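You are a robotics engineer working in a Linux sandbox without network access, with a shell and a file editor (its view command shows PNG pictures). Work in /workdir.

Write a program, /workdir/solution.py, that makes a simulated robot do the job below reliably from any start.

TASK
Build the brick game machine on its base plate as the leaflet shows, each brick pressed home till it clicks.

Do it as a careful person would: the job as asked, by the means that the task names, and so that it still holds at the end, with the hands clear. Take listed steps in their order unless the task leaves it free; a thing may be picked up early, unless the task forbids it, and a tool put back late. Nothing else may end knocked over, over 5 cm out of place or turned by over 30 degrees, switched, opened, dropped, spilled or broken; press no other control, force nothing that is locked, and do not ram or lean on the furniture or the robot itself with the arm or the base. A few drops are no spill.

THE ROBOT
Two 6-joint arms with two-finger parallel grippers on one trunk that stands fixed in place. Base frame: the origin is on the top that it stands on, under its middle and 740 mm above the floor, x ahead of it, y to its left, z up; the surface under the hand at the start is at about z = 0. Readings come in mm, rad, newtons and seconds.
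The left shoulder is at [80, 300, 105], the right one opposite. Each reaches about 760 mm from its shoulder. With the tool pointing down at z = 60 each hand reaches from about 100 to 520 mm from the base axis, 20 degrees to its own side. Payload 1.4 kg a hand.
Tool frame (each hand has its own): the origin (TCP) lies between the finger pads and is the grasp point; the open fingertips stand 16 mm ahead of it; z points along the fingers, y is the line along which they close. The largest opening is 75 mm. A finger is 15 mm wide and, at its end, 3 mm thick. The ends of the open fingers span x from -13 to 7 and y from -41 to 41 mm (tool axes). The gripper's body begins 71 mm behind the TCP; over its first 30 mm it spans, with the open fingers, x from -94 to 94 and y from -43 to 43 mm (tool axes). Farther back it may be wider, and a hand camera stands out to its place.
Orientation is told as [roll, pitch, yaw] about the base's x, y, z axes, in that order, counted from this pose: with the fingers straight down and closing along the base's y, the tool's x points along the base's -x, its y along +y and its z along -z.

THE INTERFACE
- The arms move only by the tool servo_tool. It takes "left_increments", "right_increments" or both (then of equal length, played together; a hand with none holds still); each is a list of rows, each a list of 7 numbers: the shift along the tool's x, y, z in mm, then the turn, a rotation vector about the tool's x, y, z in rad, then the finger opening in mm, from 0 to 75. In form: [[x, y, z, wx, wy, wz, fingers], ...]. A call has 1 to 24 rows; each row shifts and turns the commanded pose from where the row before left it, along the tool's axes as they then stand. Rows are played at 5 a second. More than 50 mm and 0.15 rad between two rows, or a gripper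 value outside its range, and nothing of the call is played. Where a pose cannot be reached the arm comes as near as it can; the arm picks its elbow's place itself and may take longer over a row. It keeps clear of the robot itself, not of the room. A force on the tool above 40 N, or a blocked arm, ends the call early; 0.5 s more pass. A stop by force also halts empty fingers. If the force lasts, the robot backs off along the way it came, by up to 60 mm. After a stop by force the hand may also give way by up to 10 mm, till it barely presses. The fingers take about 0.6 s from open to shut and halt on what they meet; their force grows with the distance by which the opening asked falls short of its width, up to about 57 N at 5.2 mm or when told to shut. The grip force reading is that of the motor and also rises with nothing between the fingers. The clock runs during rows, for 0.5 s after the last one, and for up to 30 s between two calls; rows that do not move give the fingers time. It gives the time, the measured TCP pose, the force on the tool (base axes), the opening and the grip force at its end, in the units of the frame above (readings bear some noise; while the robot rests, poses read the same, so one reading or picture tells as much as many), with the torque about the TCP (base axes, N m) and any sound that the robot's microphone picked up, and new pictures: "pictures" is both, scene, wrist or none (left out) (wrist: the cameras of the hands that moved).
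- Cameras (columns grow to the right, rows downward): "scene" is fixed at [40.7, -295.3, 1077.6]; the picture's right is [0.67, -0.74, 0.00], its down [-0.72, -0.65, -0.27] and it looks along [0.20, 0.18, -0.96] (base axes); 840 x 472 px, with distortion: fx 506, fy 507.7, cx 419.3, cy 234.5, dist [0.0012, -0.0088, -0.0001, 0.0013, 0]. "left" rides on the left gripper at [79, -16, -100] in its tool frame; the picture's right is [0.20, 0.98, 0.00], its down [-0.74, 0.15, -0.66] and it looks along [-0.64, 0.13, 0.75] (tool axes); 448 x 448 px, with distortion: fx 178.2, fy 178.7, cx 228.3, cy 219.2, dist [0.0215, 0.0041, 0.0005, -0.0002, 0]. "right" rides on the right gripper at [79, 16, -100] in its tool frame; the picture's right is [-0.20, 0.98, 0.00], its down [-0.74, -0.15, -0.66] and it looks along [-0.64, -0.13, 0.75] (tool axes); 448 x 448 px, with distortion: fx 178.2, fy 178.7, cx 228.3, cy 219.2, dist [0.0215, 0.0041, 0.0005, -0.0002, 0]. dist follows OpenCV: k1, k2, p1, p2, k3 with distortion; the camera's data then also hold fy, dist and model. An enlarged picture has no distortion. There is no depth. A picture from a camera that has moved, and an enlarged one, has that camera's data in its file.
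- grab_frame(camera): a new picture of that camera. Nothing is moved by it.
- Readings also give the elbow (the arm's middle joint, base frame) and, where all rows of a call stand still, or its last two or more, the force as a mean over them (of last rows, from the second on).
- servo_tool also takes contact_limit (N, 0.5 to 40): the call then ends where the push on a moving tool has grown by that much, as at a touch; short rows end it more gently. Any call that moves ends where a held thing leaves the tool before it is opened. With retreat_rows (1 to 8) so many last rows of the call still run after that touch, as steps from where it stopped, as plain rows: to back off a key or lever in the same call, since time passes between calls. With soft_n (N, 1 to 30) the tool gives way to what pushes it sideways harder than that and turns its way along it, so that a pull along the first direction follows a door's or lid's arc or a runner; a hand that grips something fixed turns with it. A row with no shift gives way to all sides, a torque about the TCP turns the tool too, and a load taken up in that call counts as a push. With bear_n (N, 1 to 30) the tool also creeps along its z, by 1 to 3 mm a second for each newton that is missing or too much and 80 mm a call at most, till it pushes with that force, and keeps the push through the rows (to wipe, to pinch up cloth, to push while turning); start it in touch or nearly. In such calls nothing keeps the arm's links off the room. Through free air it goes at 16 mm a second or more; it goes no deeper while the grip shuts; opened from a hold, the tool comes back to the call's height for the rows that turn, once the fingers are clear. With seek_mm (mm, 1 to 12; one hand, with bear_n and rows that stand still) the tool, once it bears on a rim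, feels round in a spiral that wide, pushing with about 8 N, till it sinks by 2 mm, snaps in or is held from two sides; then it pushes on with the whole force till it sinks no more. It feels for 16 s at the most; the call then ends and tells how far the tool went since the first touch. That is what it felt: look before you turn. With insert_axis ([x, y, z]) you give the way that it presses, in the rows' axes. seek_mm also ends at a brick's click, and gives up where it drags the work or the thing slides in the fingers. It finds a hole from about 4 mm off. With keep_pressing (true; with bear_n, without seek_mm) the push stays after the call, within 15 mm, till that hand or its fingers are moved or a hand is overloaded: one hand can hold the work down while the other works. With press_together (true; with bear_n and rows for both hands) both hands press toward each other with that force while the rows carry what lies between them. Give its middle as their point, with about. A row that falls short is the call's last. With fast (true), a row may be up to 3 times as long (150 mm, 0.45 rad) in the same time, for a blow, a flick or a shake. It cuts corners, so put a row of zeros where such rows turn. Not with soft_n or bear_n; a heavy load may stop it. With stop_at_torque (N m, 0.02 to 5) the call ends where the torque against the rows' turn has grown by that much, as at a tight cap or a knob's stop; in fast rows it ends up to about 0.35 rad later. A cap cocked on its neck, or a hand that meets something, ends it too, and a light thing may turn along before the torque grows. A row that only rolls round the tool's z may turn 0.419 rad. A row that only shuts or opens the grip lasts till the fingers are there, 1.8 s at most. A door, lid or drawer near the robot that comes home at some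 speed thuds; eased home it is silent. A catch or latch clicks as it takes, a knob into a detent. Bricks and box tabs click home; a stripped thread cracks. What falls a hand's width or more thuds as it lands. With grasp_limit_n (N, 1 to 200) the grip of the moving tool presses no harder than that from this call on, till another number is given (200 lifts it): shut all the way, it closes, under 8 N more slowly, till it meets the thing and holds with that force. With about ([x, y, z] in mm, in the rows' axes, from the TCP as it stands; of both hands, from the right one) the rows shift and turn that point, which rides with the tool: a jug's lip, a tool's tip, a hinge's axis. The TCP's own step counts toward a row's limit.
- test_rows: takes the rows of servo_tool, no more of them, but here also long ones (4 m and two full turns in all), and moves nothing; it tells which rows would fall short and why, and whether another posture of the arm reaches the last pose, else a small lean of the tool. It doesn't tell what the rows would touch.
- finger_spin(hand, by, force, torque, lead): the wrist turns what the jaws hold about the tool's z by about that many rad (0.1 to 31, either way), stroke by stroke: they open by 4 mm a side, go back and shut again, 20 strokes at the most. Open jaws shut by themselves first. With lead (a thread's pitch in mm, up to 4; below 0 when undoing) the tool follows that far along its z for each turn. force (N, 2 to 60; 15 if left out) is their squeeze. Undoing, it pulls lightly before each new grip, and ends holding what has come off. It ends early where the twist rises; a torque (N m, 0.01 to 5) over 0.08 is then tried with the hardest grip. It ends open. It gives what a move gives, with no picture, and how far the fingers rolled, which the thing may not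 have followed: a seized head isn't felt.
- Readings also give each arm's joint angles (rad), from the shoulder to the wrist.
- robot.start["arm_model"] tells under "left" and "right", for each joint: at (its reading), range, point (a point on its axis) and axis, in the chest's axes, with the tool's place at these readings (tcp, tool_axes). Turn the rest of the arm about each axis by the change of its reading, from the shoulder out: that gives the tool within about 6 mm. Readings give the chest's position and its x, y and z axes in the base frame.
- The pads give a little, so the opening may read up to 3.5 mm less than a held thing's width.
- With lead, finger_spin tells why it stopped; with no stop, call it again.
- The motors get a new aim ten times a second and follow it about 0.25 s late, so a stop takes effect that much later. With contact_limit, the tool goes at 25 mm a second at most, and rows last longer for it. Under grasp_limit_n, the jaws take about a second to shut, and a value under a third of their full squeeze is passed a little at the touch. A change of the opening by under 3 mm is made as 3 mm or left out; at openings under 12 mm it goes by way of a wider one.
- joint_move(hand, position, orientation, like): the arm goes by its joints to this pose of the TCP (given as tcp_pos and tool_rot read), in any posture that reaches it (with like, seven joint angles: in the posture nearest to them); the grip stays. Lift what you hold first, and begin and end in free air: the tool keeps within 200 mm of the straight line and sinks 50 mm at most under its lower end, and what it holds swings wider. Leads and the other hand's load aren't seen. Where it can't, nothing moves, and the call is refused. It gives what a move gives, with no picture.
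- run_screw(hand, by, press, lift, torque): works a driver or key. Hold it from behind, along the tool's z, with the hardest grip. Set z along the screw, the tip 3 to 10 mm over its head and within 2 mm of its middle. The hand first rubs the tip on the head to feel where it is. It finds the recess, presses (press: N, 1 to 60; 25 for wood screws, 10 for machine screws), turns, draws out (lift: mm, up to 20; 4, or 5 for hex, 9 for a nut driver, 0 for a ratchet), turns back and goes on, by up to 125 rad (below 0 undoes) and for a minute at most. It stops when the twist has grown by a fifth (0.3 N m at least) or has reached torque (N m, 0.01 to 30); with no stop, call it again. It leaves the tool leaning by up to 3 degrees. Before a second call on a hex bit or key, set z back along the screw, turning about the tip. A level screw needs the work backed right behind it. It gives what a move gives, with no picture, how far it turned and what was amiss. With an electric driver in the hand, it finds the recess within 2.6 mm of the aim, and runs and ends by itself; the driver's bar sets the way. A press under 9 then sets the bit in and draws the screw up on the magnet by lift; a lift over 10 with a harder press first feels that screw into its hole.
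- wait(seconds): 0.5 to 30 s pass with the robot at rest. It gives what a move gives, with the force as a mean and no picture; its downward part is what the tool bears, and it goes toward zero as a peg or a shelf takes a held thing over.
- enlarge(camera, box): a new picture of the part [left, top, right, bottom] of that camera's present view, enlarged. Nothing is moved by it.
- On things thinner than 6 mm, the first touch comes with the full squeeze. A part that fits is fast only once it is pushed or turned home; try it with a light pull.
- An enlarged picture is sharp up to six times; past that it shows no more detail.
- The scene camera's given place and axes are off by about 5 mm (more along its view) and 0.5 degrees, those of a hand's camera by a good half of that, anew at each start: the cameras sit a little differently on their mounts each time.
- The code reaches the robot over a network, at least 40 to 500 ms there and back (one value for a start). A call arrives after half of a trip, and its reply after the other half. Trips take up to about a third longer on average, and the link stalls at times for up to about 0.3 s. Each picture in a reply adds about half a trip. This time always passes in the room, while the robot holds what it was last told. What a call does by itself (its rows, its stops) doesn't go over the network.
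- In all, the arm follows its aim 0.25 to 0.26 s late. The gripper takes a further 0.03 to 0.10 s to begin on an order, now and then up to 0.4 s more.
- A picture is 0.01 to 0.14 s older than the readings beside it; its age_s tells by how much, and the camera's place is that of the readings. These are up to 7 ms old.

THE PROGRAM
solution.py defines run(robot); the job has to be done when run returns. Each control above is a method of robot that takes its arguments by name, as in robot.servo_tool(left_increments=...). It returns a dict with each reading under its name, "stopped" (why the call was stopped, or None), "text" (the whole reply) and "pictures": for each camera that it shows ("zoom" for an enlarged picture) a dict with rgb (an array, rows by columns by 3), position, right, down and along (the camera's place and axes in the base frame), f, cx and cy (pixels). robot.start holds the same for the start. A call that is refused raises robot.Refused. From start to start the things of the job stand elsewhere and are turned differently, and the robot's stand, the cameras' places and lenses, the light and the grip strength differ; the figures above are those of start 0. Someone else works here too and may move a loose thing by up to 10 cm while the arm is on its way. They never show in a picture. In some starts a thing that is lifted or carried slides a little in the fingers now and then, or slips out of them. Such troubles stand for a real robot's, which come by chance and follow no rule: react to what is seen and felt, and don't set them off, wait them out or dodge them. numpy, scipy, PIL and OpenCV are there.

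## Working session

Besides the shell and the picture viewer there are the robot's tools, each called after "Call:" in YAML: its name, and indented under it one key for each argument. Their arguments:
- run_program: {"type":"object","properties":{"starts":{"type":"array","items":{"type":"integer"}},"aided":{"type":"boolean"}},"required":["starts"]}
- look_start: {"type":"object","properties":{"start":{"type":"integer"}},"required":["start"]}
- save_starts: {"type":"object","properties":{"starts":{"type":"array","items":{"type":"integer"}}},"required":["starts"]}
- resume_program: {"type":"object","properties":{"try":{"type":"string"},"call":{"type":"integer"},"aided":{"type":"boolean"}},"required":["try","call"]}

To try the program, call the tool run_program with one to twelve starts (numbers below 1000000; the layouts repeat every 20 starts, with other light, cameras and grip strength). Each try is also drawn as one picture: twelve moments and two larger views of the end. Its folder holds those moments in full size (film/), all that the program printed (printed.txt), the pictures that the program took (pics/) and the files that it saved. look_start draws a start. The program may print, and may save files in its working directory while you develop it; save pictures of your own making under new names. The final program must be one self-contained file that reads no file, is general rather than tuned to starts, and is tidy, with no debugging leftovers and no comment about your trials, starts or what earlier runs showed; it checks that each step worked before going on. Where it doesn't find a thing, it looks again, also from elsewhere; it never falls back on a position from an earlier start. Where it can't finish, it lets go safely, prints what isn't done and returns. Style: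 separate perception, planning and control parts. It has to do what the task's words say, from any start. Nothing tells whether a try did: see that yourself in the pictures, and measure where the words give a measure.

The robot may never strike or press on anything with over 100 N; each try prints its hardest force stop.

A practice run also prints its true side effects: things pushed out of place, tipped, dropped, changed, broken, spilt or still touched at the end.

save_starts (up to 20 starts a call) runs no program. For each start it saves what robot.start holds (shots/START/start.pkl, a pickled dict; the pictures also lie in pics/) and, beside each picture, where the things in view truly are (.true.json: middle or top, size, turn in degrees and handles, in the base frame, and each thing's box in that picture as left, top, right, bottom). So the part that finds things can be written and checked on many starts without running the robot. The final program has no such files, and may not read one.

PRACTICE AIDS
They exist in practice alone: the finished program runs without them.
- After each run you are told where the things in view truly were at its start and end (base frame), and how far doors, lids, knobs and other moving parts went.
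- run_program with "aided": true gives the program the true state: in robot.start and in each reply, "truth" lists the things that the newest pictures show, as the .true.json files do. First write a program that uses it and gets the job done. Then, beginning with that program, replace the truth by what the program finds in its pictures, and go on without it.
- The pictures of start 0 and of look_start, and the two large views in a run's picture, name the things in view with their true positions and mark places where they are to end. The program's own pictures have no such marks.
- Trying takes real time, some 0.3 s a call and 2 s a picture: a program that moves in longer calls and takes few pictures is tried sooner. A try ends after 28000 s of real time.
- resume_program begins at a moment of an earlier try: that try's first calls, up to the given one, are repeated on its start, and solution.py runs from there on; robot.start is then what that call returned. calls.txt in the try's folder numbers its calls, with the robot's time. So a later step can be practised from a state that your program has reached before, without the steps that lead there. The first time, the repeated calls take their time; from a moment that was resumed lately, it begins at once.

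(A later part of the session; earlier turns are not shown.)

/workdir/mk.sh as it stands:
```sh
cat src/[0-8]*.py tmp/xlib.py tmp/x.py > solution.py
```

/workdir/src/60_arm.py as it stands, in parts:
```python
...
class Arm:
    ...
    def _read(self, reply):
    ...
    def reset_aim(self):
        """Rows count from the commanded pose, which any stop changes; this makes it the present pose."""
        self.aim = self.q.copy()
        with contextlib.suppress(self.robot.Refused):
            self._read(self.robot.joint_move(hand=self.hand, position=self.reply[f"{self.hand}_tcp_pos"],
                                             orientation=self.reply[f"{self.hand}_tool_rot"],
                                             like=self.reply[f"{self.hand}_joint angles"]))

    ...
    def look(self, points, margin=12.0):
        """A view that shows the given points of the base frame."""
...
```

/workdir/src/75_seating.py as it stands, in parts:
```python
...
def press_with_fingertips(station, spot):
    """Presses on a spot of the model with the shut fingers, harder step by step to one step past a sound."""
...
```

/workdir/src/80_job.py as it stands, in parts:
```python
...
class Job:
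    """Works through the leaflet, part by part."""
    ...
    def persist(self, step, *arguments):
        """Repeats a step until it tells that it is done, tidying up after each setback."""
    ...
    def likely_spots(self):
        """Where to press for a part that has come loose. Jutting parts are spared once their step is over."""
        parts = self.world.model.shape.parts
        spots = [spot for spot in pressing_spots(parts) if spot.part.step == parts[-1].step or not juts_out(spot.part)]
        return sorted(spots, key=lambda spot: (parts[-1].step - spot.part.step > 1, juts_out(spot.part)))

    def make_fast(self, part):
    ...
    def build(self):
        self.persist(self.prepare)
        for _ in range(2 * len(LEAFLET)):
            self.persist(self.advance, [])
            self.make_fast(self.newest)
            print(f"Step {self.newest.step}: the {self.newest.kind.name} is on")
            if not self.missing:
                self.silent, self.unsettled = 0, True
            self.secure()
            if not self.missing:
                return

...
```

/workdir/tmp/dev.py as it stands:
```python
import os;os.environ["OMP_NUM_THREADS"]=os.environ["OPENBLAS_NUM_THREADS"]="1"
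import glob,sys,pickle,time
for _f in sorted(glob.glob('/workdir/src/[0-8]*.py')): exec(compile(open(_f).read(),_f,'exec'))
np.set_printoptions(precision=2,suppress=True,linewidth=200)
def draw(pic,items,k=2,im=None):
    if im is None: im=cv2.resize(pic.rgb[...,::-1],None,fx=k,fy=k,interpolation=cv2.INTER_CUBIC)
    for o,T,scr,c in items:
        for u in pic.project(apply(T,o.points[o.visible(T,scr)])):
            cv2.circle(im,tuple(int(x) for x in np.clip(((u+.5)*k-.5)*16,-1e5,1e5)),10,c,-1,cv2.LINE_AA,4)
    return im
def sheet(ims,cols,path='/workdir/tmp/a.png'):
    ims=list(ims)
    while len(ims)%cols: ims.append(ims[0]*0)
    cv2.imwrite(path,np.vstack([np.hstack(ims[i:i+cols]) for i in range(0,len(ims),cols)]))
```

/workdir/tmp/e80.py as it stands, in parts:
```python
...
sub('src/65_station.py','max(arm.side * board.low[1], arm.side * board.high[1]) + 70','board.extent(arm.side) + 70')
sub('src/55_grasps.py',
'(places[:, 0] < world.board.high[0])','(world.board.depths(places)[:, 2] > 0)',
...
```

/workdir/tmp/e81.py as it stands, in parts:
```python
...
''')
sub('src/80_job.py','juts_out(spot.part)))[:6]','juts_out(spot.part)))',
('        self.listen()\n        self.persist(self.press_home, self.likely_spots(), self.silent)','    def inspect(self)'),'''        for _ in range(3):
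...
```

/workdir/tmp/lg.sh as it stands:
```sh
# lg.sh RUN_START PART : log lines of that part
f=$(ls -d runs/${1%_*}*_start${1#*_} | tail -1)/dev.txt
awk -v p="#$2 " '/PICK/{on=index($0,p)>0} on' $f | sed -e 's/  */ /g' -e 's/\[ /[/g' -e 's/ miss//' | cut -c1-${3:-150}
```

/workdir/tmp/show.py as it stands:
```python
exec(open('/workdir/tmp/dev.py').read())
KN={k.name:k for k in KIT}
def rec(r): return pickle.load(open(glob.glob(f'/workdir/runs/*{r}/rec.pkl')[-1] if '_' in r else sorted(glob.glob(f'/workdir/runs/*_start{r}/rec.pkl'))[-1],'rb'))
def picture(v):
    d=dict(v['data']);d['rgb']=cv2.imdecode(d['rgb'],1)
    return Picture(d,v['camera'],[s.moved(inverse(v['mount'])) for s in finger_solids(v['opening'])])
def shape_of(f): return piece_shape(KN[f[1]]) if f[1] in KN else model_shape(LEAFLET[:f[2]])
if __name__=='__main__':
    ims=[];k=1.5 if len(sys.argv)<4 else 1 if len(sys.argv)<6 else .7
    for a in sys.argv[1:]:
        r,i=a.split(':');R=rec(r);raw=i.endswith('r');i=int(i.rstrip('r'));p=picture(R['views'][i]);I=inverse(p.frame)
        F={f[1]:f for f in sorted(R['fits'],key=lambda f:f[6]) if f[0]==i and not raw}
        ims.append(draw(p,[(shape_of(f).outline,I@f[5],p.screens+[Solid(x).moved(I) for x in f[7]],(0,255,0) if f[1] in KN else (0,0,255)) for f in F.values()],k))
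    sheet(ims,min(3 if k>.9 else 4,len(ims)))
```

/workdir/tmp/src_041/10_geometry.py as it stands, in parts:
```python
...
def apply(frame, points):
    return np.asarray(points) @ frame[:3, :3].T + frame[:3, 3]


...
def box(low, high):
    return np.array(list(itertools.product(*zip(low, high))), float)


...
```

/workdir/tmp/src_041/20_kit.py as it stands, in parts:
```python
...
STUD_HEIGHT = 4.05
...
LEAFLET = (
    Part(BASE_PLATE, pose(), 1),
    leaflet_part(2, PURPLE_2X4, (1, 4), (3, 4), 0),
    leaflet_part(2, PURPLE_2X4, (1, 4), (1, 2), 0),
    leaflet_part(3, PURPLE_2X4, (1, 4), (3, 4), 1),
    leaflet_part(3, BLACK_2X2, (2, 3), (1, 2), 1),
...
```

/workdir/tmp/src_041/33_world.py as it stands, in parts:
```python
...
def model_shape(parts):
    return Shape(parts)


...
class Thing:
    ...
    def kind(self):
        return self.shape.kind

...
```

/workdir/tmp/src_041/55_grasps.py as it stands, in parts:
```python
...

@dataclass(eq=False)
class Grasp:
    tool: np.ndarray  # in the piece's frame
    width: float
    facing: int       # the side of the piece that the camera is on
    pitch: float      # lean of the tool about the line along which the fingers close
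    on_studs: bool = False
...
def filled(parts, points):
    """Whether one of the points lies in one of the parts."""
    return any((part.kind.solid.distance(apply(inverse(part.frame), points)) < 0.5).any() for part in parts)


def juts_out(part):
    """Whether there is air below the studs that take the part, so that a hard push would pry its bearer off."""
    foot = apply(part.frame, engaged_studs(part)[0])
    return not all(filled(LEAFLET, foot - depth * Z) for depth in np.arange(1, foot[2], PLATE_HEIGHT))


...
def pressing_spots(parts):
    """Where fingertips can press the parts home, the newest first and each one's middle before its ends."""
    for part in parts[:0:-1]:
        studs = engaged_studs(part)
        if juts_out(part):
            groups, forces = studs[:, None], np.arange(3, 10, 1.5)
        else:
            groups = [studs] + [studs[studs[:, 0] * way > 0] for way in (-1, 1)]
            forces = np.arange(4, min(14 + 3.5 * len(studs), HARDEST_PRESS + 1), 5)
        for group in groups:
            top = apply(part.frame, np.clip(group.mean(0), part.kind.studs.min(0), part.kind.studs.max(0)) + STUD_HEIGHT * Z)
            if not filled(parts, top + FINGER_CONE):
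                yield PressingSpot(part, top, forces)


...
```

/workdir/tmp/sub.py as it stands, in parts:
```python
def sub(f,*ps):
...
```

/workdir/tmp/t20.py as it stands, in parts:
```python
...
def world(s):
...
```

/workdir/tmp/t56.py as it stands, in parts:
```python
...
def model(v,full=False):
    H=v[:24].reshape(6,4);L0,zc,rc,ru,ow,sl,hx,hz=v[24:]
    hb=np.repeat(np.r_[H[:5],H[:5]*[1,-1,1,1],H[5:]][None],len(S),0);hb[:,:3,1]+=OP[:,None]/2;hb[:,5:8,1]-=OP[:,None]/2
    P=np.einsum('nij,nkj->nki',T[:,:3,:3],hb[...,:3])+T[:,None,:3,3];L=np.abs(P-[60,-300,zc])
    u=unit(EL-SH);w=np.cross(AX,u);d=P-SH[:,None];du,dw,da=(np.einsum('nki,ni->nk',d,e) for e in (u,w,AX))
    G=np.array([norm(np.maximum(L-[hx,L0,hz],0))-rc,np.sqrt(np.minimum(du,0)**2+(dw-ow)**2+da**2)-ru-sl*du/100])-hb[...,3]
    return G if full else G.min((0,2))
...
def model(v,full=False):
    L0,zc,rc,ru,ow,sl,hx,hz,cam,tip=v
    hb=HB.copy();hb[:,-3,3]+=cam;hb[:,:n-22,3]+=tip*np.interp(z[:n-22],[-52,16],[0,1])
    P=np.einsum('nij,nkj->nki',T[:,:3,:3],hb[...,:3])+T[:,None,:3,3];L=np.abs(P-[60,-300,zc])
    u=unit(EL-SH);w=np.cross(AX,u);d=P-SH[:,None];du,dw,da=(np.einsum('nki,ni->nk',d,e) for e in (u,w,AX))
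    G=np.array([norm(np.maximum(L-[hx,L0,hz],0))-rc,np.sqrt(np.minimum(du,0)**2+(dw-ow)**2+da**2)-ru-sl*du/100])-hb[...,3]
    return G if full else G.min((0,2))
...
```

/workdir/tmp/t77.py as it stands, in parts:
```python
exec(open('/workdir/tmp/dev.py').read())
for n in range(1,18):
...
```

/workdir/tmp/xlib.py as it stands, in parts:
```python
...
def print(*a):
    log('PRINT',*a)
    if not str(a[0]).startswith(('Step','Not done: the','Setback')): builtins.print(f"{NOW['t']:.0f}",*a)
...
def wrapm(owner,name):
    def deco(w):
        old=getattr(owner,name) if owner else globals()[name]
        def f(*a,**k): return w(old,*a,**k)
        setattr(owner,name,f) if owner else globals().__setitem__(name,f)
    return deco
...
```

View /workdir/tmp/a.png

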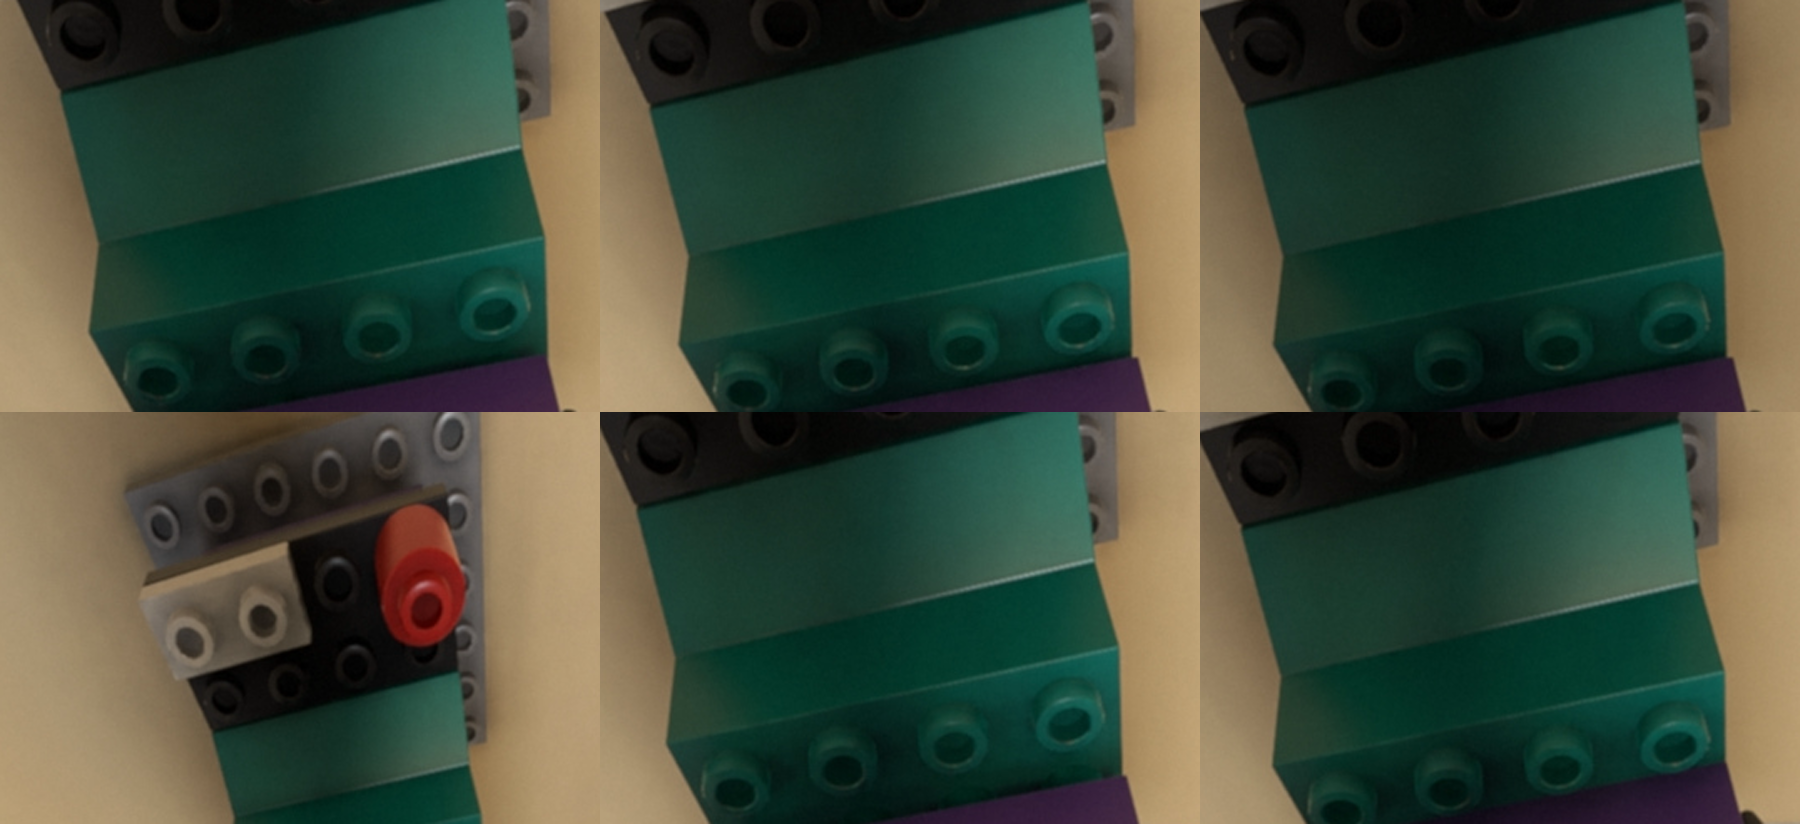

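```bash
cd /workdir && for a in "037_303 16" "037_315 16" "037_315 17" "040_414 7" "040_417 6" "041_501 7" "041_509 6" "037_301 7"; do echo == $a; sh tmp/lg.sh $a 110 | grep -B1 'HEARD\|FINGERTIP' | grep -v '^--\| tip ' ; done | cut -c1-120
```

```text
== 037_303 16
[1433 c1087 v283] push 9.0 [0.1 0.17 3.58 -0.6 0.29 -0.14] 0.80 0.63 F [-5. -6. 7.2] W [349.9 -0.7 110.4] [-0.
[1435 c1088 v283] HEARD pop | ['push', 'press']
[1464 c1109 v285] HEARD click | ['press_with_fingertips', 'press']
[1473 c1116 v285] FINGERTIP yellow 2x4 brick [0. 8. 126.] True
[1500 c1136 v286] FINGERTIP yellow 2x4 brick [-16. 8. 126.] False
[1524 c1154 v287] FINGERTIP yellow 2x4 brick [16. 8. 126.] False
[1542 c1167 v288] HEARD click | ['press_with_fingertips', 'press']
[1548 c1171 v288] FINGERTIP purple 1x4 brick [0. 24. 126.] True
== 037_315 16
[1632 c1383 v401] push 12.0 [-0.02 -0.19 3.14 0.09 0.17 -0.24] 0.80 0.65 F [-6.5 -7.4 10.4] W [348.4 52.7 110.
[1634 c1384 v401] HEARD pop | ['push', 'press']
[1727 c1484 v436] HEARD click | ['press_with_fingertips', 'press']
[1734 c1490 v436] FINGERTIP yellow 2x4 brick [0. 8. 126.] True
[1757 c1508 v437] FINGERTIP yellow 2x4 brick [-16. 8. 126.] False
[1778 c1525 v438] FINGERTIP yellow 2x4 brick [16. 8. 126.] False
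[1803 c1545 v439] FINGERTIP purple 1x4 brick [0. 24. 126.] False
[1826 c1564 v440] FINGERTIP purple 1x4 brick [-16. 24. 126.] False
[1850 c1583 v441] FINGERTIP purple 1x4 brick [16. 24. 126.] False
== 037_315 17
[1927 c1645 v455] HEARD click | ['press_with_fingertips', 'press']
[1936 c1652 v455] FINGERTIP purple 2x4 plate [0. 16. 132.] True
[1960 c1671 v456] FINGERTIP purple 2x4 plate [0. 16. 132.] False
[1983 c1688 v457] FINGERTIP purple 2x4 plate [-16. 16. 132.] False
[2009 c1708 v458] FINGERTIP purple 2x4 plate [16. 16. 132.] False
[2030 c1725 v459] FINGERTIP red round brick [-24. -40. 94.] False
[2044 c1737 v460] HEARD click | ['press_with_fingertips', 'press']
[2051 c1743 v460] FINGERTIP white 1x2 plate [8. -40. 81.] True
[2074 c1762 v461] FINGERTIP white 1x2 plate [24. -40. 81.] False
[2096 c1779 v462] FINGERTIP black 2x4 plate [-0. -24. 74.] False
[2096 c1779 v462] FINGERTIP black 2x4 plate [-16. -24. 74.] False
[2118 c1795 v463] HEARD pop, pop, pop, click, pop | ['press_with_fingertips', 'swing']
[2124 c1800 v463] FINGERTIP black 2x4 plate [16. -24. 74.] True
== 040_414 7
[944 c587 v171] HEARD click | ['press_with_fingertips', 'press']
[949 c590 v171] HEARD pop | ['press_with_fingertips', 'swing']
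[951 c592 v171] FINGERTIP purple 2x4 brick [-16. 0. 68.] True
[983 c612 v172] FINGERTIP purple 2x4 brick [-16. -16. 68.] False
[1016 c632 v173] FINGERTIP purple 2x4 brick [-16. 16. 68.] False
[1049 c652 v174] FINGERTIP purple 2x4 brick [-16. 0. 68.] False
[1078 c670 v175] FINGERTIP purple 2x4 brick [-16. -16. 68.] False
[1109 c689 v176] FINGERTIP purple 2x4 brick [-16. 16. 68.] False
[1125 c699 v177] HEARD click | ['press_with_fingertips', 'press']
[1132 c704 v177] FINGERTIP purple 1x2 brick [24. -16. 49.] True
== 040_417 6
[562 c409 v136] found ['purple 1x2 brick [310. -585. 20.] y92 t1 s0.95']
[568 c414 v137] HEARD pop | ['nudge', '<lambda>']
[602 c448 v148] push 5.0 [0.12 -0.33 0.71 -0.78 -0.58 0.51] 0.77 0.67 F [-2.2 1.1 4.6] W [348.2 -255.1 34.1] [
[604 c449 v148] HEARD click | ['push', 'press']
[639 c475 v151] FINGERTIP purple 1x2 brick [24. -16. 49.] False
[665 c494 v152] FINGERTIP purple 1x2 brick [24. -24. 49.] False
[690 c513 v153] FINGERTIP purple 1x2 brick [24. -8. 49.] False
[705 c525 v154] HEARD click | ['press_with_fingertips', 'press']
[713 c531 v154] FINGERTIP purple 1x2 brick [-24. -16. 49.] True
== 041_501 7
[896 c545 v163] HEARD pop | ['press_with_fingertips', 'press']
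[906 c552 v163] FINGERTIP purple 2x4 brick [-16. 0. 68.] False
[919 c561 v164] HEARD click | ['press_with_fingertips', 'press']
[927 c566 v164] FINGERTIP purple 2x4 brick [-16. -16. 68.] True
[959 c584 v165] FINGERTIP purple 2x4 brick [-16. 16. 68.] False
[992 c603 v166] FINGERTIP purple 2x4 brick [-16. 0. 68.] False
[1027 c624 v167] FINGERTIP purple 2x4 brick [-16. -16. 68.] False
[1062 c645 v168] FINGERTIP purple 2x4 brick [-16. 16. 68.] False
[1085 c659 v169] HEARD click | ['press_with_fingertips', 'press']
[1093 c664 v169] FINGERTIP purple 1x2 brick [24. -16. 49.] True
== 041_509 6
[693 c439 v136] land 0 [-0.12 -0.13 7.12 -0.64 1. 0.76] 0.76 0.72 F [0.4 0. 0.4] W [361.5 -52.7 34.9] [-0.7 -0
[695 c440 v136] HEARD pop | ['lower', 'swing']
[704 c447 v139] push 5.0 [-0.04 0.16 2.93 -0.54 0.37 0.71] 0.74 0.74 F [-3.1 -2.2 4.7] W [360. -52.2 33.9] [-0
[707 c448 v139] HEARD click | ['push', 'press']
[749 c476 v142] FINGERTIP purple 1x2 brick [24. -16. 49.] False
[776 c494 v143] FINGERTIP purple 1x2 brick [24. -24. 49.] False
[805 c513 v144] FINGERTIP purple 1x2 brick [24. -8. 49.] False
[822 c524 v145] HEARD click | ['press_with_fingertips', 'press']
[830 c530 v145] FINGERTIP purple 1x2 brick [-24. -16. 49.] True
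== 037_301 7
[814 c566 v168] HEARD click | ['press_with_fingertips', 'press']
[816 c567 v168] HEARD pop | ['press_with_fingertips', 'press']
[821 c571 v168] FINGERTIP purple 2x4 brick [-16. 0. 68.] True
[847 c589 v169] FINGERTIP purple 2x4 brick [-16. -16. 68.] False
[876 c609 v170] FINGERTIP purple 2x4 brick [-16. 16. 68.] False
[892 c621 v171] HEARD click | ['press_with_fingertips', 'press']
[899 c626 v171] FINGERTIP purple 1x2 brick [24. -16. 49.] True
```

```bash
cd /workdir && cat > tmp/e82.py <<'E'
exec(open('/workdir/tmp/sub.py').read())
sub('src/55_grasps.py',
"""        for group in groups:
            top = apply(part.frame, np.clip(group.mean(0), part.kind.studs.min(0), part.kind.studs.max(0)) + STUD_HEIGHT * Z)
""",
"""        level_top = part.kind.studs.min(0) - 6 * (X + Y), part.kind.studs.max(0) + 6 * (X + Y)
        for group in groups:
            top = apply(part.frame, np.clip(group.mean(0), *level_top) + STUD_HEIGHT * Z)
""")
sub('src/80_job.py',
'''        """Where to press for a part that has come loose. Jutting parts are spared once their step is over."""
        parts = self.world.model.shape.parts
        spots = [spot for spot in pressing_spots(parts) if spot.part.step == parts[-1].step or not juts_out(spot.part)]
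        return sorted(spots, key=lambda spot: (parts[-1].step - spot.part.step > 1, juts_out(spot.part)))
''',
'''        """Where to press for a part that has come loose: those of the last steps first, and jutting ones last."""
        parts = self.world.model.shape.parts
        return sorted(pressing_spots(parts), key=lambda spot: (parts[-1].step - spot.part.step > 1, juts_out(spot.part)))
''',
'''            if not self.missing:
                self.silent, self.unsettled = 0, True
''',
'''            self.unsettled |= not self.missing
''')
E
cat tmp/sub.py; python3 tmp/e82.py; diff -r src tmp/src_041; grep -n "def fingertip_pose" -A22 src/50_space.py; grep -n "def pressing_aim" -A10 src/*.py
```

```text
def sub(f,*ps):
    s=open(f).read()
    for a,b in zip(ps[::2],ps[1::2]):
        if isinstance(a,tuple):
            i=s.index(a[0]);j=s.index(a[1],i) if a[1] else len(s);s=s[:i]+b+s[j:]
        else:
            assert a in s,a;s=s.replace(a,b)
    open(f,'w').write(s)
diff -r src/55_grasps.py tmp/src_041/55_grasps.py
146d145
<         level_top = part.kind.studs.min(0) - 6 * (X + Y), part.kind.studs.max(0) + 6 * (X + Y)
148c147
<             top = apply(part.frame, np.clip(group.mean(0), *level_top) + STUD_HEIGHT * Z)
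---
>             top = apply(part.frame, np.clip(group.mean(0), part.kind.studs.min(0), part.kind.studs.max(0)) + STUD_HEIGHT * Z)
diff -r src/80_job.py tmp/src_041/80_job.py
114c114
<         """Where to press for a part that has come loose: those of the last steps first, and jutting ones last."""
---
>         """Where to press for a part that has come loose. Jutting parts are spared once their step is over."""
116c116,117
<         return sorted(pressing_spots(parts), key=lambda spot: (parts[-1].step - spot.part.step > 1, juts_out(spot.part)))
---
>         spots = [spot for spot in pressing_spots(parts) if spot.part.step == parts[-1].step or not juts_out(spot.part)]
>         return sorted(spots, key=lambda spot: (parts[-1].step - spot.part.step > 1, juts_out(spot.part)))
152c153,154
<             self.unsettled |= not self.missing
---
>             if not self.missing:
>                 self.silent, self.unsettled = 0, True
245:    def fingertip_pose(self, point, along):
246-        """The tool's pose to press down on a point of a row of studs with the shut fingers, or None."""
247-        options = []
248-        for yaw, pitch, roll in itertools.product(np.arange(4) * np.pi / 2, np.arange(-0.8, 0.65, 0.2), (0, -0.4, 0.4)):
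249-            tool = tool_pose(ORIGIN, along + yaw, pitch, roll)
250-            tip = np.array([np.clip(-30 * pitch, FINGER_SECTIONS[0][1], 6.5), 0, TIP])
251-            tool[:3, 3] = point - apply(tool, tip)
252-            q, above = self.posture(tool), self.posture(shift(20 * Z) @ tool)
253-            if q is None or above is None or self.arm.chain.slack(pressing_aim(self.arm.chain, q, tip, HARDEST_PRESS)) < 0.03:
254-                continue
255-            if self.clearance(self.arm.calibration.solve(shift(4 * Z) @ tool), 0) > 2:
256-                options.append((norm(self.arm.chain.jacobian(q, tip)[2, 3:]) + 60 * (yaw % np.pi > 1) + 50 * abs(pitch), tool))
257-        return min(options, key=lambda option: option[0], default=(0, None))[1]
src/50_space.py:17:def pressing_aim(chain, q, point, force):
src/50_space.py-18-    """The joint aims that make a point of the tool press straight down."""
src/50_space.py-19-    return q - chain.jacobian(q, point)[2] * force / JOINT_STIFFNESS
src/50_space.py-20-
src/50_space.py-21-
src/50_space.py-22-def table_cells(side, near, far):
src/50_space.py-23-    """Places in front of the robot that lie between near and far to one side."""
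src/50_space.py-24-    cells = np.array([(x, side * y, 10.0) for x in range(50, 560, 20) for y in np.arange(near, far, 20)]).reshape(-1, 3)
src/50_space.py-25-    feet = (cells[:, 0] < 125) & (np.abs(np.abs(cells[:, 1]) - 300) < 115)
src/50_space.py-26-    return cells[~feet & (norm(cells) > 85)]
src/50_space.py-27-
```

```bash
cd /workdir && cat > tmp/e83.py <<'E'
exec(open('/workdir/tmp/sub.py').read())
sub('src/55_grasps.py',
"""        level_top = part.kind.studs.min(0) - 6 * (X + Y), part.kind.studs.max(0) + 6 * (X + Y)
        for group in groups:
            top = apply(part.frame, np.clip(group.mean(0), *level_top) + STUD_HEIGHT * Z)
""",
"""        for group in groups:
            past_studs = 0 if group is studs else 6 * (X + Y)
            nearest = np.clip(group.mean(0), part.kind.studs.min(0) - past_studs, part.kind.studs.max(0) + past_studs)
            top = apply(part.frame, nearest + STUD_HEIGHT * Z)
""")
E
python3 tmp/e83.py
cat > tmp/x.py <<'E'
LIMIT=3600;RESUME=('041_start514',659);DEVLOOK=False
def _build(j):
    j.persist(j.prepare)
    w=j.world
    for a in j.arms:
        a._read(j.arms[0].robot.start);a.fingers=round(a.opening)
    arm=[a for a in j.arms if a.hand=='right'][0]
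    arm.reset_aim()
    w.model.shape=model_shape(LEAFLET[:11]);w.pieces=[p for p in w.pieces if p.kind.form!='slope']
    j.station.last_driven=arm
    for s in j.likely_spots()[:3]:
        press_with_fingertips(j.station,s);print(s.top,'sounds',j.station.sounds)
    raise KeyboardInterrupt
Job.build=_build
@wrapm(Arm,'relax')
def _(o,a):
    a.look(apply(a.tool,box([-15,-15,0],[15,15,30])));o(a)
E
sh mk.sh; grep -n "last_driven" src/*.py | head; sed -n 700,705p runs/041_start514/calls.txt
```

```text
src/65_station.py:15:        self.last_driven = None
src/65_station.py:27:        if arm is not self.last_driven:
src/65_station.py:29:            self.last_driven = arm
src/80_job.py:43:                self.station.last_driven = None
700 1064.0 s servo_tool
701 1065.4 s servo_tool
702 1066.4 s servo_tool
703 1067.8 s servo_tool
704 1071.6 s servo_tool
705 1072.0 s enlarge
```

Call:
resume_program:
  try: "041_start514"
  call: 703

```text
start 514: the program ran to its end; ended at 1131 s after 40 calls; force stops 1, the hardest at 40 N; side effects: none; picture: runs/044_start514/film.png
truly, at the start (base frame, mm): grey base plate middle [382.0, -222.0, 14.0], turned -18.0 degrees; purple two-by-four brick middle [320.0, 88.0, 21.0], turned 54.0 degrees; purple two-by-four brick middle [382.0, -112.0, 21.0], turned 82.0 degrees; black two-by-two brick middle [395.0, 35.0, 21.0], turned -146.0 degrees; purple two-by-four brick middle [473.0, 82.0, 21.0], turned 143.0 degrees; purple one-by-two brick middle [192.0, -554.0, 12.0], turned 143.0 degrees; purple one-by-two brick middle [218.0, -268.0, 8.0], turned 104.0 degrees; purple two-by-four brick middle [484.0, -18.0, 21.0], turned 118.0 degrees; purple two-by-four brick middle [326.0, -7.0, 21.0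], turned 93.0 degrees; purple one-by-four brick middle [99.0, -515.0, 12.0], turned -52.0 degrees; teal two-by-four sloped brick middle [447.0, -551.0, 21.0], turned 9.0 degrees; black two-by-four building plate middle [479.0, -465.0, 14.0], turned 163.0 degrees; red round brick middle [258.0, -155.0, 21.0], turned -152.0 degrees; white one-by-two building plate middle [150.0, -291.0, 5.0], turned 11.0 degrees; teal two-by-four brick middle [395.0, -313.0, 21.0], turned 3.0 degrees; purple one-by-four brick middle [205.0, -24.0, 8.0], turned 84.0 degrees
truly, at the end (base frame, mm): grey base plate middle [391.0, -224.0, 14.0], turned -22.0 degrees; purple two-by-four brick middle [406.0, -230.0, 46.0], turned 68.0 degrees; purple two-by-four brick middle [376.0, -218.0, 27.0], turned 68.0 degrees; black two-by-two brick middle [376.0, -218.0, 46.0], turned 158.0 degrees; purple two-by-four brick middle [385.0, -239.0, 66.0], turned 158.0 degrees; purple one-by-two brick middle [385.0, -196.0, 46.0], turned -22.0 degrees; purple one-by-two brick middle [367.0, -240.0, 46.0], turned -22.0 degrees; purple two-by-four brick middle [397.0, -209.0, 66.0], turned 158.0 degrees; purple two-by-four brick middle [406.0, -230.0, 27.0], turned 68.0 degrees; purple one-by-four brick middle [413.0, -233.0, 85.0], turned 68.0 degrees; teal two-by-four sloped brick middle [391.0, -224.0, 85.0], turned 158.0 degrees; black two-by-four building plate middle [479.0, -465.0, 14.0], turned 163.0 degrees; red round brick middle [258.0, -155.0, 21.0], turned -152.0 degrees; white one-by-two building plate middle [150.0, -291.0, 5.0], turned 11.0 degrees; teal two-by-four brick middle [395.0, -313.0, 21.0], turned 3.0 degrees; purple one-by-four brick middle [205.0, -24.0, 8.0], turned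 84.0 degrees
1104 [ 0.    8.   87.25] sounds []
1120 Giving up: the right arm was stopped: stopped in row 6 (right hand): the force on the tool passed its limit at 40 N (the readings are from after the stop); the commanded pose is now the measured one
built 10 t 1131 cpu 3
```

```bash
cd /workdir; sed -e 's/  */ /g' runs/044_start514/dev.txt | cut -c1-120 | head -20; python3 tmp/show.py 044_start514:0r 044_start514:1r 044_start514:2r
```

```text
[1085 c670 v0] tip 4.0 F [-3.2 -0.6 3.8] [ 0.7 8.2 87. ]
[1087 c671 v0] tip 9.0 F [-1.7 -0.9 8.3] [ 1. 8.4 86.3]
[1089 c672 v0] tip 14.0 F [-5.7 -2.2 13.9] [ 1.6 8.3 85.4]
[1091 c673 v0] tip 19.0 F [-1.2 -0.1 20.4] [ 1.5 8.2 84.7]
[1094 c674 v0] tip 24.0 F [-2.9 -1. 23. ] [ 1.2 7.4 81.3]
[1096 c675 v0] tip 29.0 F [-4.6 -1.2 27.6] [ 2.2 6.6 78.9]
[1098 c676 v0] tip 34.0 F [-3.3 -1.2 34.1] [ 2.2 6.2 78.2]
[1104 c681 v1] FINGERTIP teal sloped brick [ 0. 8. 87.] False
[1104 c681 v1] PRINT [ 0. 8. 87.25] sounds []
[1116 c690 v2] tip 4.0 F [-5.6 -1.1 3.4] [-16.1 2.4 86.2]
[1119 c691 v2] tip 9.0 F [-4.8 -0.1 9.8] [-15.6 2.5 85.4]
[1120 c692 v2] HEARD click | ['press_with_fingertips', 'press']
[1120 c692 v2] STOPPED stopped in row 6 (right hand): the force on the tool passed its limit at 40 N (the readings are f
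[1120 c692 v2] PRINT Giving up: the right arm was stopped: stopped in row 6 (right hand): the force on the tool passed i
[1131 c699 v3] PRINT Not done: the black 2x4 plate of step 7 is not built in
[1131 c699 v3] PRINT Not done: the white 1x2 plate of step 8 is not built in
[1131 c699 v3] PRINT Not done: the red round brick of step 8 is not built in
[1131 c699 v3] PRINT Not done: the teal 2x4 brick of step 9 is not built in
[1131 c699 v3] PRINT Not done: the purple 1x4 brick of step 10 is not built in
[1131 c699 v3] PRINT Not done: the yellow 2x4 brick of step 10 is not built in
```

View /workdir/tmp/a.png

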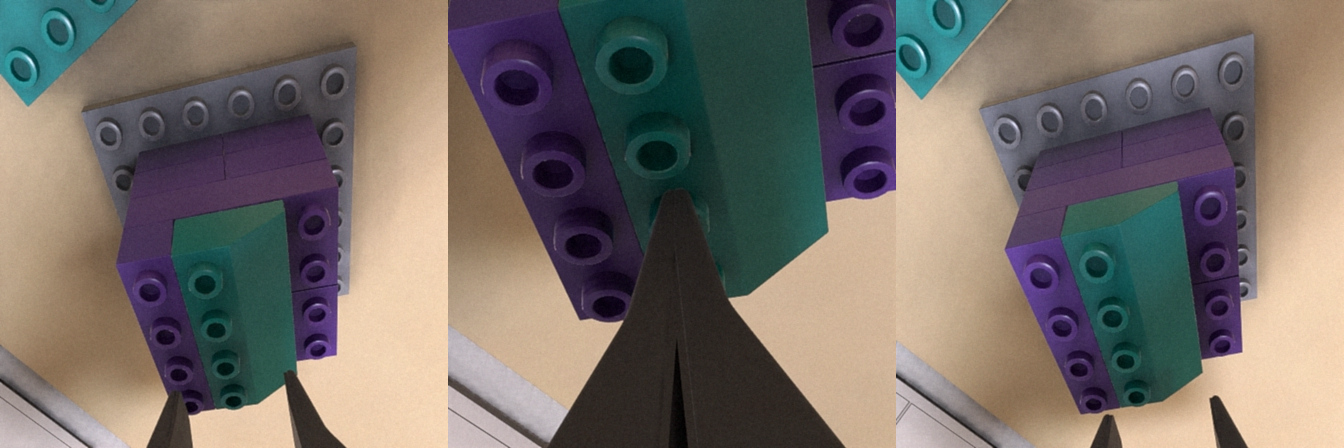

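```bash
cd /workdir && python3 - <<'E'
s=open('tmp/x.py').read()
s=s.replace("""    for s in j.likely_spots()[:3]:
        press_with_fingertips(j.station,s);print(s.top,'sounds',j.station.sounds)
""","""    S=j.likely_spots()[:3]
    for i,y in ((1,4.5),(2,4.5),(0,4.5),(1,0.5),(2,0.5)):
        s=S[i];s.top[1]=y
        if y<1:s.top[2]=83.2
        press_with_fingertips(j.station,s);print(s.top,'sounds',j.station.sounds)
""")
open('tmp/x.py','w').write(s)
E
sh mk.sh
```

```text
(no output)
```

Call:
resume_program:
  try: "041_start514"
  call: 703

```text
start 514: the program ran to its end; ended at 1228 s after 100 calls; force stops 0; side effects: none; picture: runs/045_start514/film.png
truly, at the start (base frame, mm): grey base plate middle [382.0, -222.0, 14.0], turned -18.0 degrees; purple two-by-four brick middle [320.0, 88.0, 21.0], turned 54.0 degrees; purple two-by-four brick middle [382.0, -112.0, 21.0], turned 82.0 degrees; black two-by-two brick middle [395.0, 35.0, 21.0], turned -146.0 degrees; purple two-by-four brick middle [473.0, 82.0, 21.0], turned 143.0 degrees; purple one-by-two brick middle [192.0, -554.0, 12.0], turned 143.0 degrees; purple one-by-two brick middle [218.0, -268.0, 8.0], turned 104.0 degrees; purple two-by-four brick middle [484.0, -18.0, 21.0], turned 118.0 degrees; purple two-by-four brick middle [326.0, -7.0, 21.0], turned 93.0 degrees; purple one-by-four brick middle [99.0, -515.0, 12.0], turned -52.0 degrees; teal two-by-four sloped brick middle [447.0, -551.0, 21.0], turned 9.0 degrees; black two-by-four building plate middle [479.0, -465.0, 14.0], turned 163.0 degrees; red round brick middle [258.0, -155.0, 21.0], turned -152.0 degrees; white one-by-two building plate middle [150.0, -291.0, 5.0], turned 11.0 degrees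; teal two-by-four brick middle [395.0, -313.0, 21.0], turned 3.0 degrees; purple one-by-four brick middle [205.0, -24.0, 8.0], turned 84.0 degrees
truly, at the end (base frame, mm): grey base plate middle [388.0, -223.0, 14.0], turned -20.0 degrees; purple two-by-four brick middle [403.0, -228.0, 46.0], turned 70.0 degrees; purple two-by-four brick middle [373.0, -218.0, 27.0], turned 70.0 degrees; black two-by-two brick middle [373.0, -218.0, 46.0], turned 160.0 degrees; purple two-by-four brick middle [383.0, -238.0, 66.0], turned 160.0 degrees; purple one-by-two brick middle [381.0, -195.0, 46.0], turned -20.0 degrees; purple one-by-two brick middle [365.0, -240.0, 46.0], turned -19.0 degrees; purple two-by-four brick middle [394.0, -208.0, 66.0], turned 160.0 degrees; purple two-by-four brick middle [403.0, -228.0, 27.0], turned 70.0 degrees; purple one-by-four brick middle [411.0, -231.0, 85.0], turned 70.0 degrees; teal two-by-four sloped brick middle [388.0, -223.0, 85.0], turned 160.0 degrees; black two-by-four building plate middle [479.0, -465.0, 14.0], turned 163.0 degrees; red round brick middle [258.0, -155.0, 21.0], turned -152.0 degrees; white one-by-two building plate middle [150.0, -291.0, 5.0], turned 11.0 degrees; teal two-by-four brick middle [395.0, -313.0, 21.0], turned 3.0 degrees; purple one-by-four brick middle [205.0, -24.0, 8.0], turned 84.0 degrees
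1104 [-16.     4.5   87.25] sounds []
1128 [16.    4.5  87.25] sounds ['click']
1160 [ 0.    4.5  87.25] sounds ['click']
1196 [-16.    0.5  83.2] sounds ['click']
1228 [16.   0.5 83.2] sounds ['click']
1228 LIMIT
built 10 t 1228 cpu 4
```

```bash
cd /workdir && sed -e 's/  */ /g' runs/045_start514/dev.txt | cut -c1-100 | grep -v 'PRINT\|tip 9\|tip 19\|tip 29'
```

```text
[1085 c670 v0] tip 4.0 F [-2.9 -1.2 4.7] [-16.4 5. 86.6]
[1089 c672 v0] tip 14.0 F [-3. -1.4 14.3] [-16.5 4.6 85.3]
[1094 c674 v0] tip 24.0 F [-2.8 -1.2 23.2] [-15.5 3.4 80.6]
[1098 c676 v0] tip 34.0 F [-1.3 -0.5 33.8] [-15.3 2.3 77.7]
[1104 c681 v1] FINGERTIP teal sloped brick [-16. 4. 87.] False
[1116 c689 v2] tip 4.0 F [-2.6 -1. 3.3] [16.8 4.7 86.2]
[1120 c691 v2] HEARD click | ['press_with_fingertips', 'press']
[1120 c691 v2] tip 14.0 F [-2.4 -0.5 14. ] [17.1 4.5 84.3]
[1128 c697 v3] FINGERTIP teal sloped brick [16. 4. 87.] True
[1141 c707 v4] tip 4.0 F [0. 0.3 5.5] [-0.6 4.9 86.5]
[1145 c709 v4] tip 14.0 F [-2.1 -0.7 14.6] [-0.8 4.3 85.3]
[1150 c711 v4] tip 24.0 F [-2.7 -0.8 23.1] [-1.4 3.3 81. ]
[1154 c713 v4] tip 34.0 F [-6.3 -0.5 33.2] [ 0.2 2.2 78. ]
[1160 c718 v5] FINGERTIP teal sloped brick [ 0. 4. 87.] False
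[1176 c728 v6] tip 4.0 F [-4.9 -1.6 4.6] [-15.2 1.1 83.1]
[1181 c730 v6] tip 14.0 F [-1.6 -1. 14.5] [-15.3 -0.1 81.5]
[1185 c732 v6] tip 24.0 F [-4.6 -1.7 24. ] [-13.8 -2.7 75.5]
[1190 c734 v6] tip 34.0 F [-5.7 -1.6 34.2] [-12.8 -3.8 73.3]
[1196 c739 v7] FINGERTIP teal sloped brick [-16. 0. 83.] False
[1209 c748 v8] tip 4.0 F [-4. -0.8 5.1] [16.1 0.6 82.9]
[1213 c750 v8] tip 14.0 F [-3.7 -0.9 14.4] [16.4 -0.3 81.6]
[1218 c752 v8] tip 24.0 F [-3.2 -0.2 23.4] [17.8 -3.2 75.8]
[1222 c754 v8] tip 34.0 F [-4.1 -0.3 33.5] [18.4 -4.3 73.8]
[1228 c759 v9] FINGERTIP teal sloped brick [16. 0. 83.] False
```

```bash
cd /workdir && cat > tmp/e84.py <<'E'
exec(open('/workdir/tmp/sub.py').read())
sub('src/55_grasps.py',
("        for group in groups:\n            past_studs","            if not filled(parts, top"),
"""        on_studs = part.kind.studs.min(0) - 3.5 * (X + Y), part.kind.studs.max(0) + 3.5 * (X + Y)
        for group in groups:
            top = apply(part.frame, np.clip(group.mean(0), *on_studs) + STUD_HEIGHT * Z)
""",
"\n\n\n\n@dataclass\nclass Move","\n\n\n@dataclass\nclass Move") if "\n\n\n\n@dataclass\nclass Move" in open('src/55_grasps.py').read() else sub('src/55_grasps.py',
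("        for group in groups:\n            past_studs","            if not filled(parts, top"),
"""        on_studs = part.kind.studs.min(0) - 3.5 * (X + Y), part.kind.studs.max(0) + 3.5 * (X + Y)
        for group in groups:
            top = apply(part.frame, np.clip(group.mean(0), *on_studs) + STUD_HEIGHT * Z)
""")
E
python3 tmp/e84.py; diff -r src tmp/src_041; echo 'LIMIT=3600;RESUME=None;DEVLOOK=False' > tmp/x.py; sh mk.sh
cat > tmp/t91.py <<'E'
exec(open('/workdir/tmp/dev.py').read())
for n in (11,14,15,16,17,18):
    parts=LEAFLET[:n]
    S=sorted(pressing_spots(parts), key=lambda spot: (parts[-1].step - spot.part.step > 1, juts_out(spot.part)))
    print(n-1,[(LEAFLET.index(s.part),*s.top[:2].round().astype(int).tolist()) for s in S])
E
python3 tmp/t91.py; cat src/65_station.py
```

```text
diff -r src/55_grasps.py tmp/src_041/55_grasps.py
146d145
<         on_studs = part.kind.studs.min(0) - 3.5 * (X + Y), part.kind.studs.max(0) + 3.5 * (X + Y)
148c147
<             top = apply(part.frame, np.clip(group.mean(0), *on_studs) + STUD_HEIGHT * Z)
---
>             top = apply(part.frame, np.clip(group.mean(0), part.kind.studs.min(0), part.kind.studs.max(0)) + STUD_HEIGHT * Z)
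diff -r src/80_job.py tmp/src_041/80_job.py
114c114
<         """Where to press for a part that has come loose: those of the last steps first, and jutting ones last."""
---
>         """Where to press for a part that has come loose. Jutting parts are spared once their step is over."""
116c116,117
<         return sorted(pressing_spots(parts), key=lambda spot: (parts[-1].step - spot.part.step > 1, juts_out(spot.part)))
---
>         spots = [spot for spot in pressing_spots(parts) if spot.part.step == parts[-1].step or not juts_out(spot.part)]
>         return sorted(spots, key=lambda spot: (parts[-1].step - spot.part.step > 1, juts_out(spot.part)))
152c153,154
<             self.unsettled |= not self.missing
---
>             if not self.missing:
>                 self.silent, self.unsettled = 0, True
10 [(10, 0, 4), (10, -16, 4), (10, 16, 4), (9, 0, 24), (9, -16, 24), (9, 16, 24)]
13 [(11, 0, -24), (11, -16, -24), (11, 16, -24), (13, -24, -40), (12, 8, -40), (12, 24, -40), (10, 0, 4), (10, -16, 4), (10, 16, 4), (9, 0, 24), (9, -16, 24), (9, 16, 24)]
14 [(14, 0, 16), (14, -16, 16), (14, 16, 16), (13, -24, -40), (12, 8, -40), (12, 24, -40), (11, 0, -24), (11, -16, -24), (11, 16, -24)]
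15 [(15, 0, 24), (15, -16, 24), (15, 16, 24), (11, 0, -24), (11, -16, -24), (11, 16, -24), (13, -24, -40), (12, 8, -40), (12, 24, -40)]
16 [(16, 0, 8), (16, -16, 8), (16, 16, 8), (15, 0, 24), (15, -16, 24), (15, 16, 24), (13, -24, -40), (12, 8, -40), (12, 24, -40)]
17 [(17, 0, 16), (17, -16, 16), (17, 16, 16), (13, -24, -40), (12, 8, -40), (12, 24, -40)]


# =============================================================================
# Control: taking the arms about the table and looking around
# =============================================================================

class Station:
    """Both arms and what they know of the table. One arm works while the other is parked."""

    def __init__(self, robot):
        self.sounds = []
        self.arms = [Arm(robot, hand, self.sounds) for hand in HANDS]
        self.world = World()
        self.scans = itertools.count()
        self.last_driven = None

    def space(self, arm, without=None):
        return Space(arm, self.arms, self.world, [thing for thing in self.world.things if thing is not without])

    def obstacles(self, with_model=True):
        return solids(stand_blocks(self.arms) + (self.world.model.blocks if with_model else []))

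    def working_arm_first(self):
        return sorted(self.arms, key=lambda arm: -norm(arm.q - PARKED))

    def _take_over(self, arm):
        if arm is not self.last_driven:
            arm.reset_aim()
            self.last_driven = arm

    def _go(self, arm, q):
        self._take_over(arm)
        load = arm.held.extremes if arm.held else NO_LOAD
        for _ in range(3):
            if arm.follow(self.space(arm).route(arm.q, q, max(arm.opening, arm.fingers), load)):
                return
            arm.swing_up(20)
        raise OutOfReach(f"the {arm.hand} arm finds no way")

    def park(self, arm):
        if np.abs(arm.q - PARKED).max() > 0.08:
            self._go(arm, PARKED)

    def travel(self, arm, q, opening=None):
        """Takes an arm to a posture. Its fingers, if empty, go to the opening once they have room for that."""
        for other in self.arms:
            if other is not arm:
                self.park(other)
        if opening is not None and not arm.held:
            space = self.space(arm)
            if min(space.room_clearance(arm.q, each) for each in np.linspace(arm.opening, opening, 5)) < 0:
                self._take_over(arm)
                arm.swing_up(25)
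            arm.fingers = opening
        self._go(arm, q)

    def can_take(self, move):
        """Asks the robot whether it lets the hand come to a grasp, if that lies close to the robot itself."""
        arm, opening, tool = move.arm, move.grasp.opening, move.piece.frame @ move.grasp.tool
        q, above = (arm.calibration.solve(shift(height * Z) @ tool) for height in (0, STANDOFF))
        space = self.space(arm)
        if min(space.own_clearance(q, opening), space.own_clearance(above, opening)) > 30:
            return True
        for each in self.working_arm_first():
            self.park(each)
        self._take_over(arm)
        arm.grip(opening)
        drawn_back = np.r_[above[0], DRAWN_BACK, above[5]]
        way = [*np.linspace(arm.aim, drawn_back, 3)[1:], *np.linspace(drawn_back, above, 4)[1:-1]]
        return arm.allows(way, [above, above + arm.lead(above - drawn_back), q + arm.lead(q - above),
                                q + arm.lead(arm.SHOULDER), q + arm.lead(above - q)])

    def measure_mount(self, arm):
        """Finds how the camera sits on the hand, against backgrounds until one shows the fingertips well."""
        results = []
        for x, y in ((330, 260), (300, 190), (380, 200), (270, 280)):
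            self.travel(arm, arm.posture(tool_pose([x, arm.side * y, 110])))
            tips = np.concatenate([solid.corners for solid in finger_solids(FULL_OPENING, 1)])
            results.append(mount_from_fingertips(arm.look(apply(arm.tool, tips), 20)))
            if results[-1][1] > 0.5:
                break
        arm.calibration.set_mount(max(results, key=lambda result: result[1])[0])

    def scan(self, near, far):
        """Views of the table between near and far to each arm's side; no far means past the board's end."""
        views, board = [], self.world.board
        for arm in self.working_arm_first():
            cells = table_cells(arm.side, near, far or board.extent(arm.side) + 70)
            for q, area in self.space(arm).cover(cells, next(self.scans)) if len(cells) else ():
                self.travel(arm, q, FULL_OPENING)
                views.append(arm.take(area))
        return views

    def _views(self, arm, postures, points, margin=12.0):
        """A view of the points from each of the postures that the arm gets to."""
        for q in postures:
            try:
                self.travel(arm, q, FULL_OPENING)
            except OutOfReach:
                continue
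            yield arm.look(points, margin)

    def overviews(self, centre, radius):
        """Views of the surroundings of a point, one after the other and each from elsewhere."""
        for arm in sorted(self.arms, key=lambda arm: norm(arm.chain.base - centre)):
            yield from self._views(arm, self.space(arm).diverse_viewpoints(centre, 3, (240, 300, 380)), centre + ring(8) * radius)

    def _plate_sightings(self, plate):
        sightings = []
        for arm in self.working_arm_first():
            postures = self.space(arm).diverse_viewpoints(plate.centre, 6, (200, 260, 320, 380))
            for view in self._views(arm, sorted(postures, key=lambda q: q[5]), plate.extremes, 25):
                found = Finder(view.picture(), None, self.obstacles(False)).find([plate.shape])
                sightings += [Sighting(view, thing) for thing in found if thing.score > SURE]
        return sightings

    def _still_there(self, sighting):
        """Whether a second look from the same place shows the base plate as the sighting did."""
        arm, plate = next(arm for arm in self.arms if arm.calibration is sighting.view.calibration), sighting.thing
        self.travel(arm, sighting.view.q)
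        seen = refit_model(arm.look(plate.extremes, 25).picture(), plate, plate.shape.centre, True)
        return seen.score > FAIR_FIT and norm((seen.centre - plate.centre)[:2]) < 7

    def _piece_sightings(self, views, least_score, kinds=KIT):
        obstacles = self.obstacles()
        return group_sightings([Sighting(view, thing) for view in views
                                for thing in pieces_in(view, self.world.board, obstacles, kinds)
                                if thing.score > least_score], 35)

    def survey(self):
        """Calibrates arms and cameras, and finds base plate, board and pieces."""
        world, calibrations = self.world, [arm.calibration for arm in self.arms]
        for arm in self.arms:
            self.measure_mount(arm)
        views = self.scan(-100, 390)
        plates = [thing for view in views
                  for thing in Finder(view.picture(), None, self.obstacles(False)).find([model_shape(LEAFLET[:1])])]
        for plate in sorted(plates, key=lambda thing: -thing.score)[:3]:
            sightings = self._plate_sightings(plate)
            if len(sightings) >= 5:
                break
        else:
            raise Setback("the base plate was not found")
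        if not self._still_there(sightings[0]):
            raise Setback("the base plate was moved while it was measured")
        world.model = Thing(model_shape(LEAFLET[:1]), calibrate(calibrations, sightings))
        world.board = find_board((view.picture() for view in views), world.model)
        views += self.scan(400, None)
        world.model.frame = calibrate(calibrations, sightings, self._piece_sightings(views, 0.65))
        world.board = find_board((view.picture() for view in views), world.model)
        world.pieces = [group[0].thing for group in self._piece_sightings(views, SURE - 0.02)]

    def look_around(self, centre, kind):
        """Takes stock of the pieces near a point, from more sides as long as none of the kind shows."""
        for view in self.overviews(centre, 130):
            found = [group[0].thing for group in self._piece_sightings([view], SURE - 0.02)]
            self.world.renew(found)
            if any(thing.kind is kind and norm(thing.centre - centre) < 130 for thing in found):
                return

    def search_table(self, kind):
        """Looks over the whole table for a piece of this kind, then more closely at whatever may be one."""
        likely = [group[0].thing for group in self._piece_sightings(self.scan(-100, None), 0.4, [kind])]
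        self.world.renew([thing for thing in likely if thing.score > SURE])
        for thing in sorted(likely, key=lambda thing: thing.kind.look != kind.look)[:6]:
            if not any(piece.kind is kind for piece in self.world.pieces):
                self.look_around(thing.centre, kind)

    def find_model(self):
        """Finds the model anew, as it may have been moved or have lost its last parts."""
        model = self.world.model
        shapes = list(dict.fromkeys(model.shape.minus(model.shape.parts[:0:-1][:count]) for count in (0, 1, 3)))
        for view in self.overviews(model.centre, 150):
            found = Finder(view.picture(), self.world.board, self.obstacles(False)).find(shapes, heading(model.frame))
            best = max(found, key=lambda thing: thing.score, default=None)
            if best and best.score > 0.62:
                model.frame = best.frame
                return
        raise ModelMoved("the model was not found")

    def inspect_model(self):
        """Checks the uncovered parts. One that no view shows in its place counts as a loose piece again."""
        model = self.world.model
        doubtful, strays, located = model.shape.uncovered(), {}, False
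        for view in self.overviews(model.centre, 75) if doubtful else ():
            picture = view.picture()
            seen = refit_model(picture, model, model.shape.centre, True)
            if seen.score < FAIR_FIT:
                continue
            model.frame, located = seen.frame, True
            for part in list(doubtful):
                piece, in_place = part_as_seen(picture, model, part)
                strays[part] = strays.get(part) or piece
                if in_place:
                    doubtful.remove(part)
            if not doubtful:
                break
        if doubtful and not located:
            raise ModelMoved("the model is not where it was")
        model.shape = model.shape.minus(doubtful)
        for part in doubtful:
            print(f"The {part.kind.name} is not in its place")
            if strays[part]:
                self.world.pieces.append(strays[part])
            else:
                self.look_around(model.frame[:3, 3], part.kind)
```

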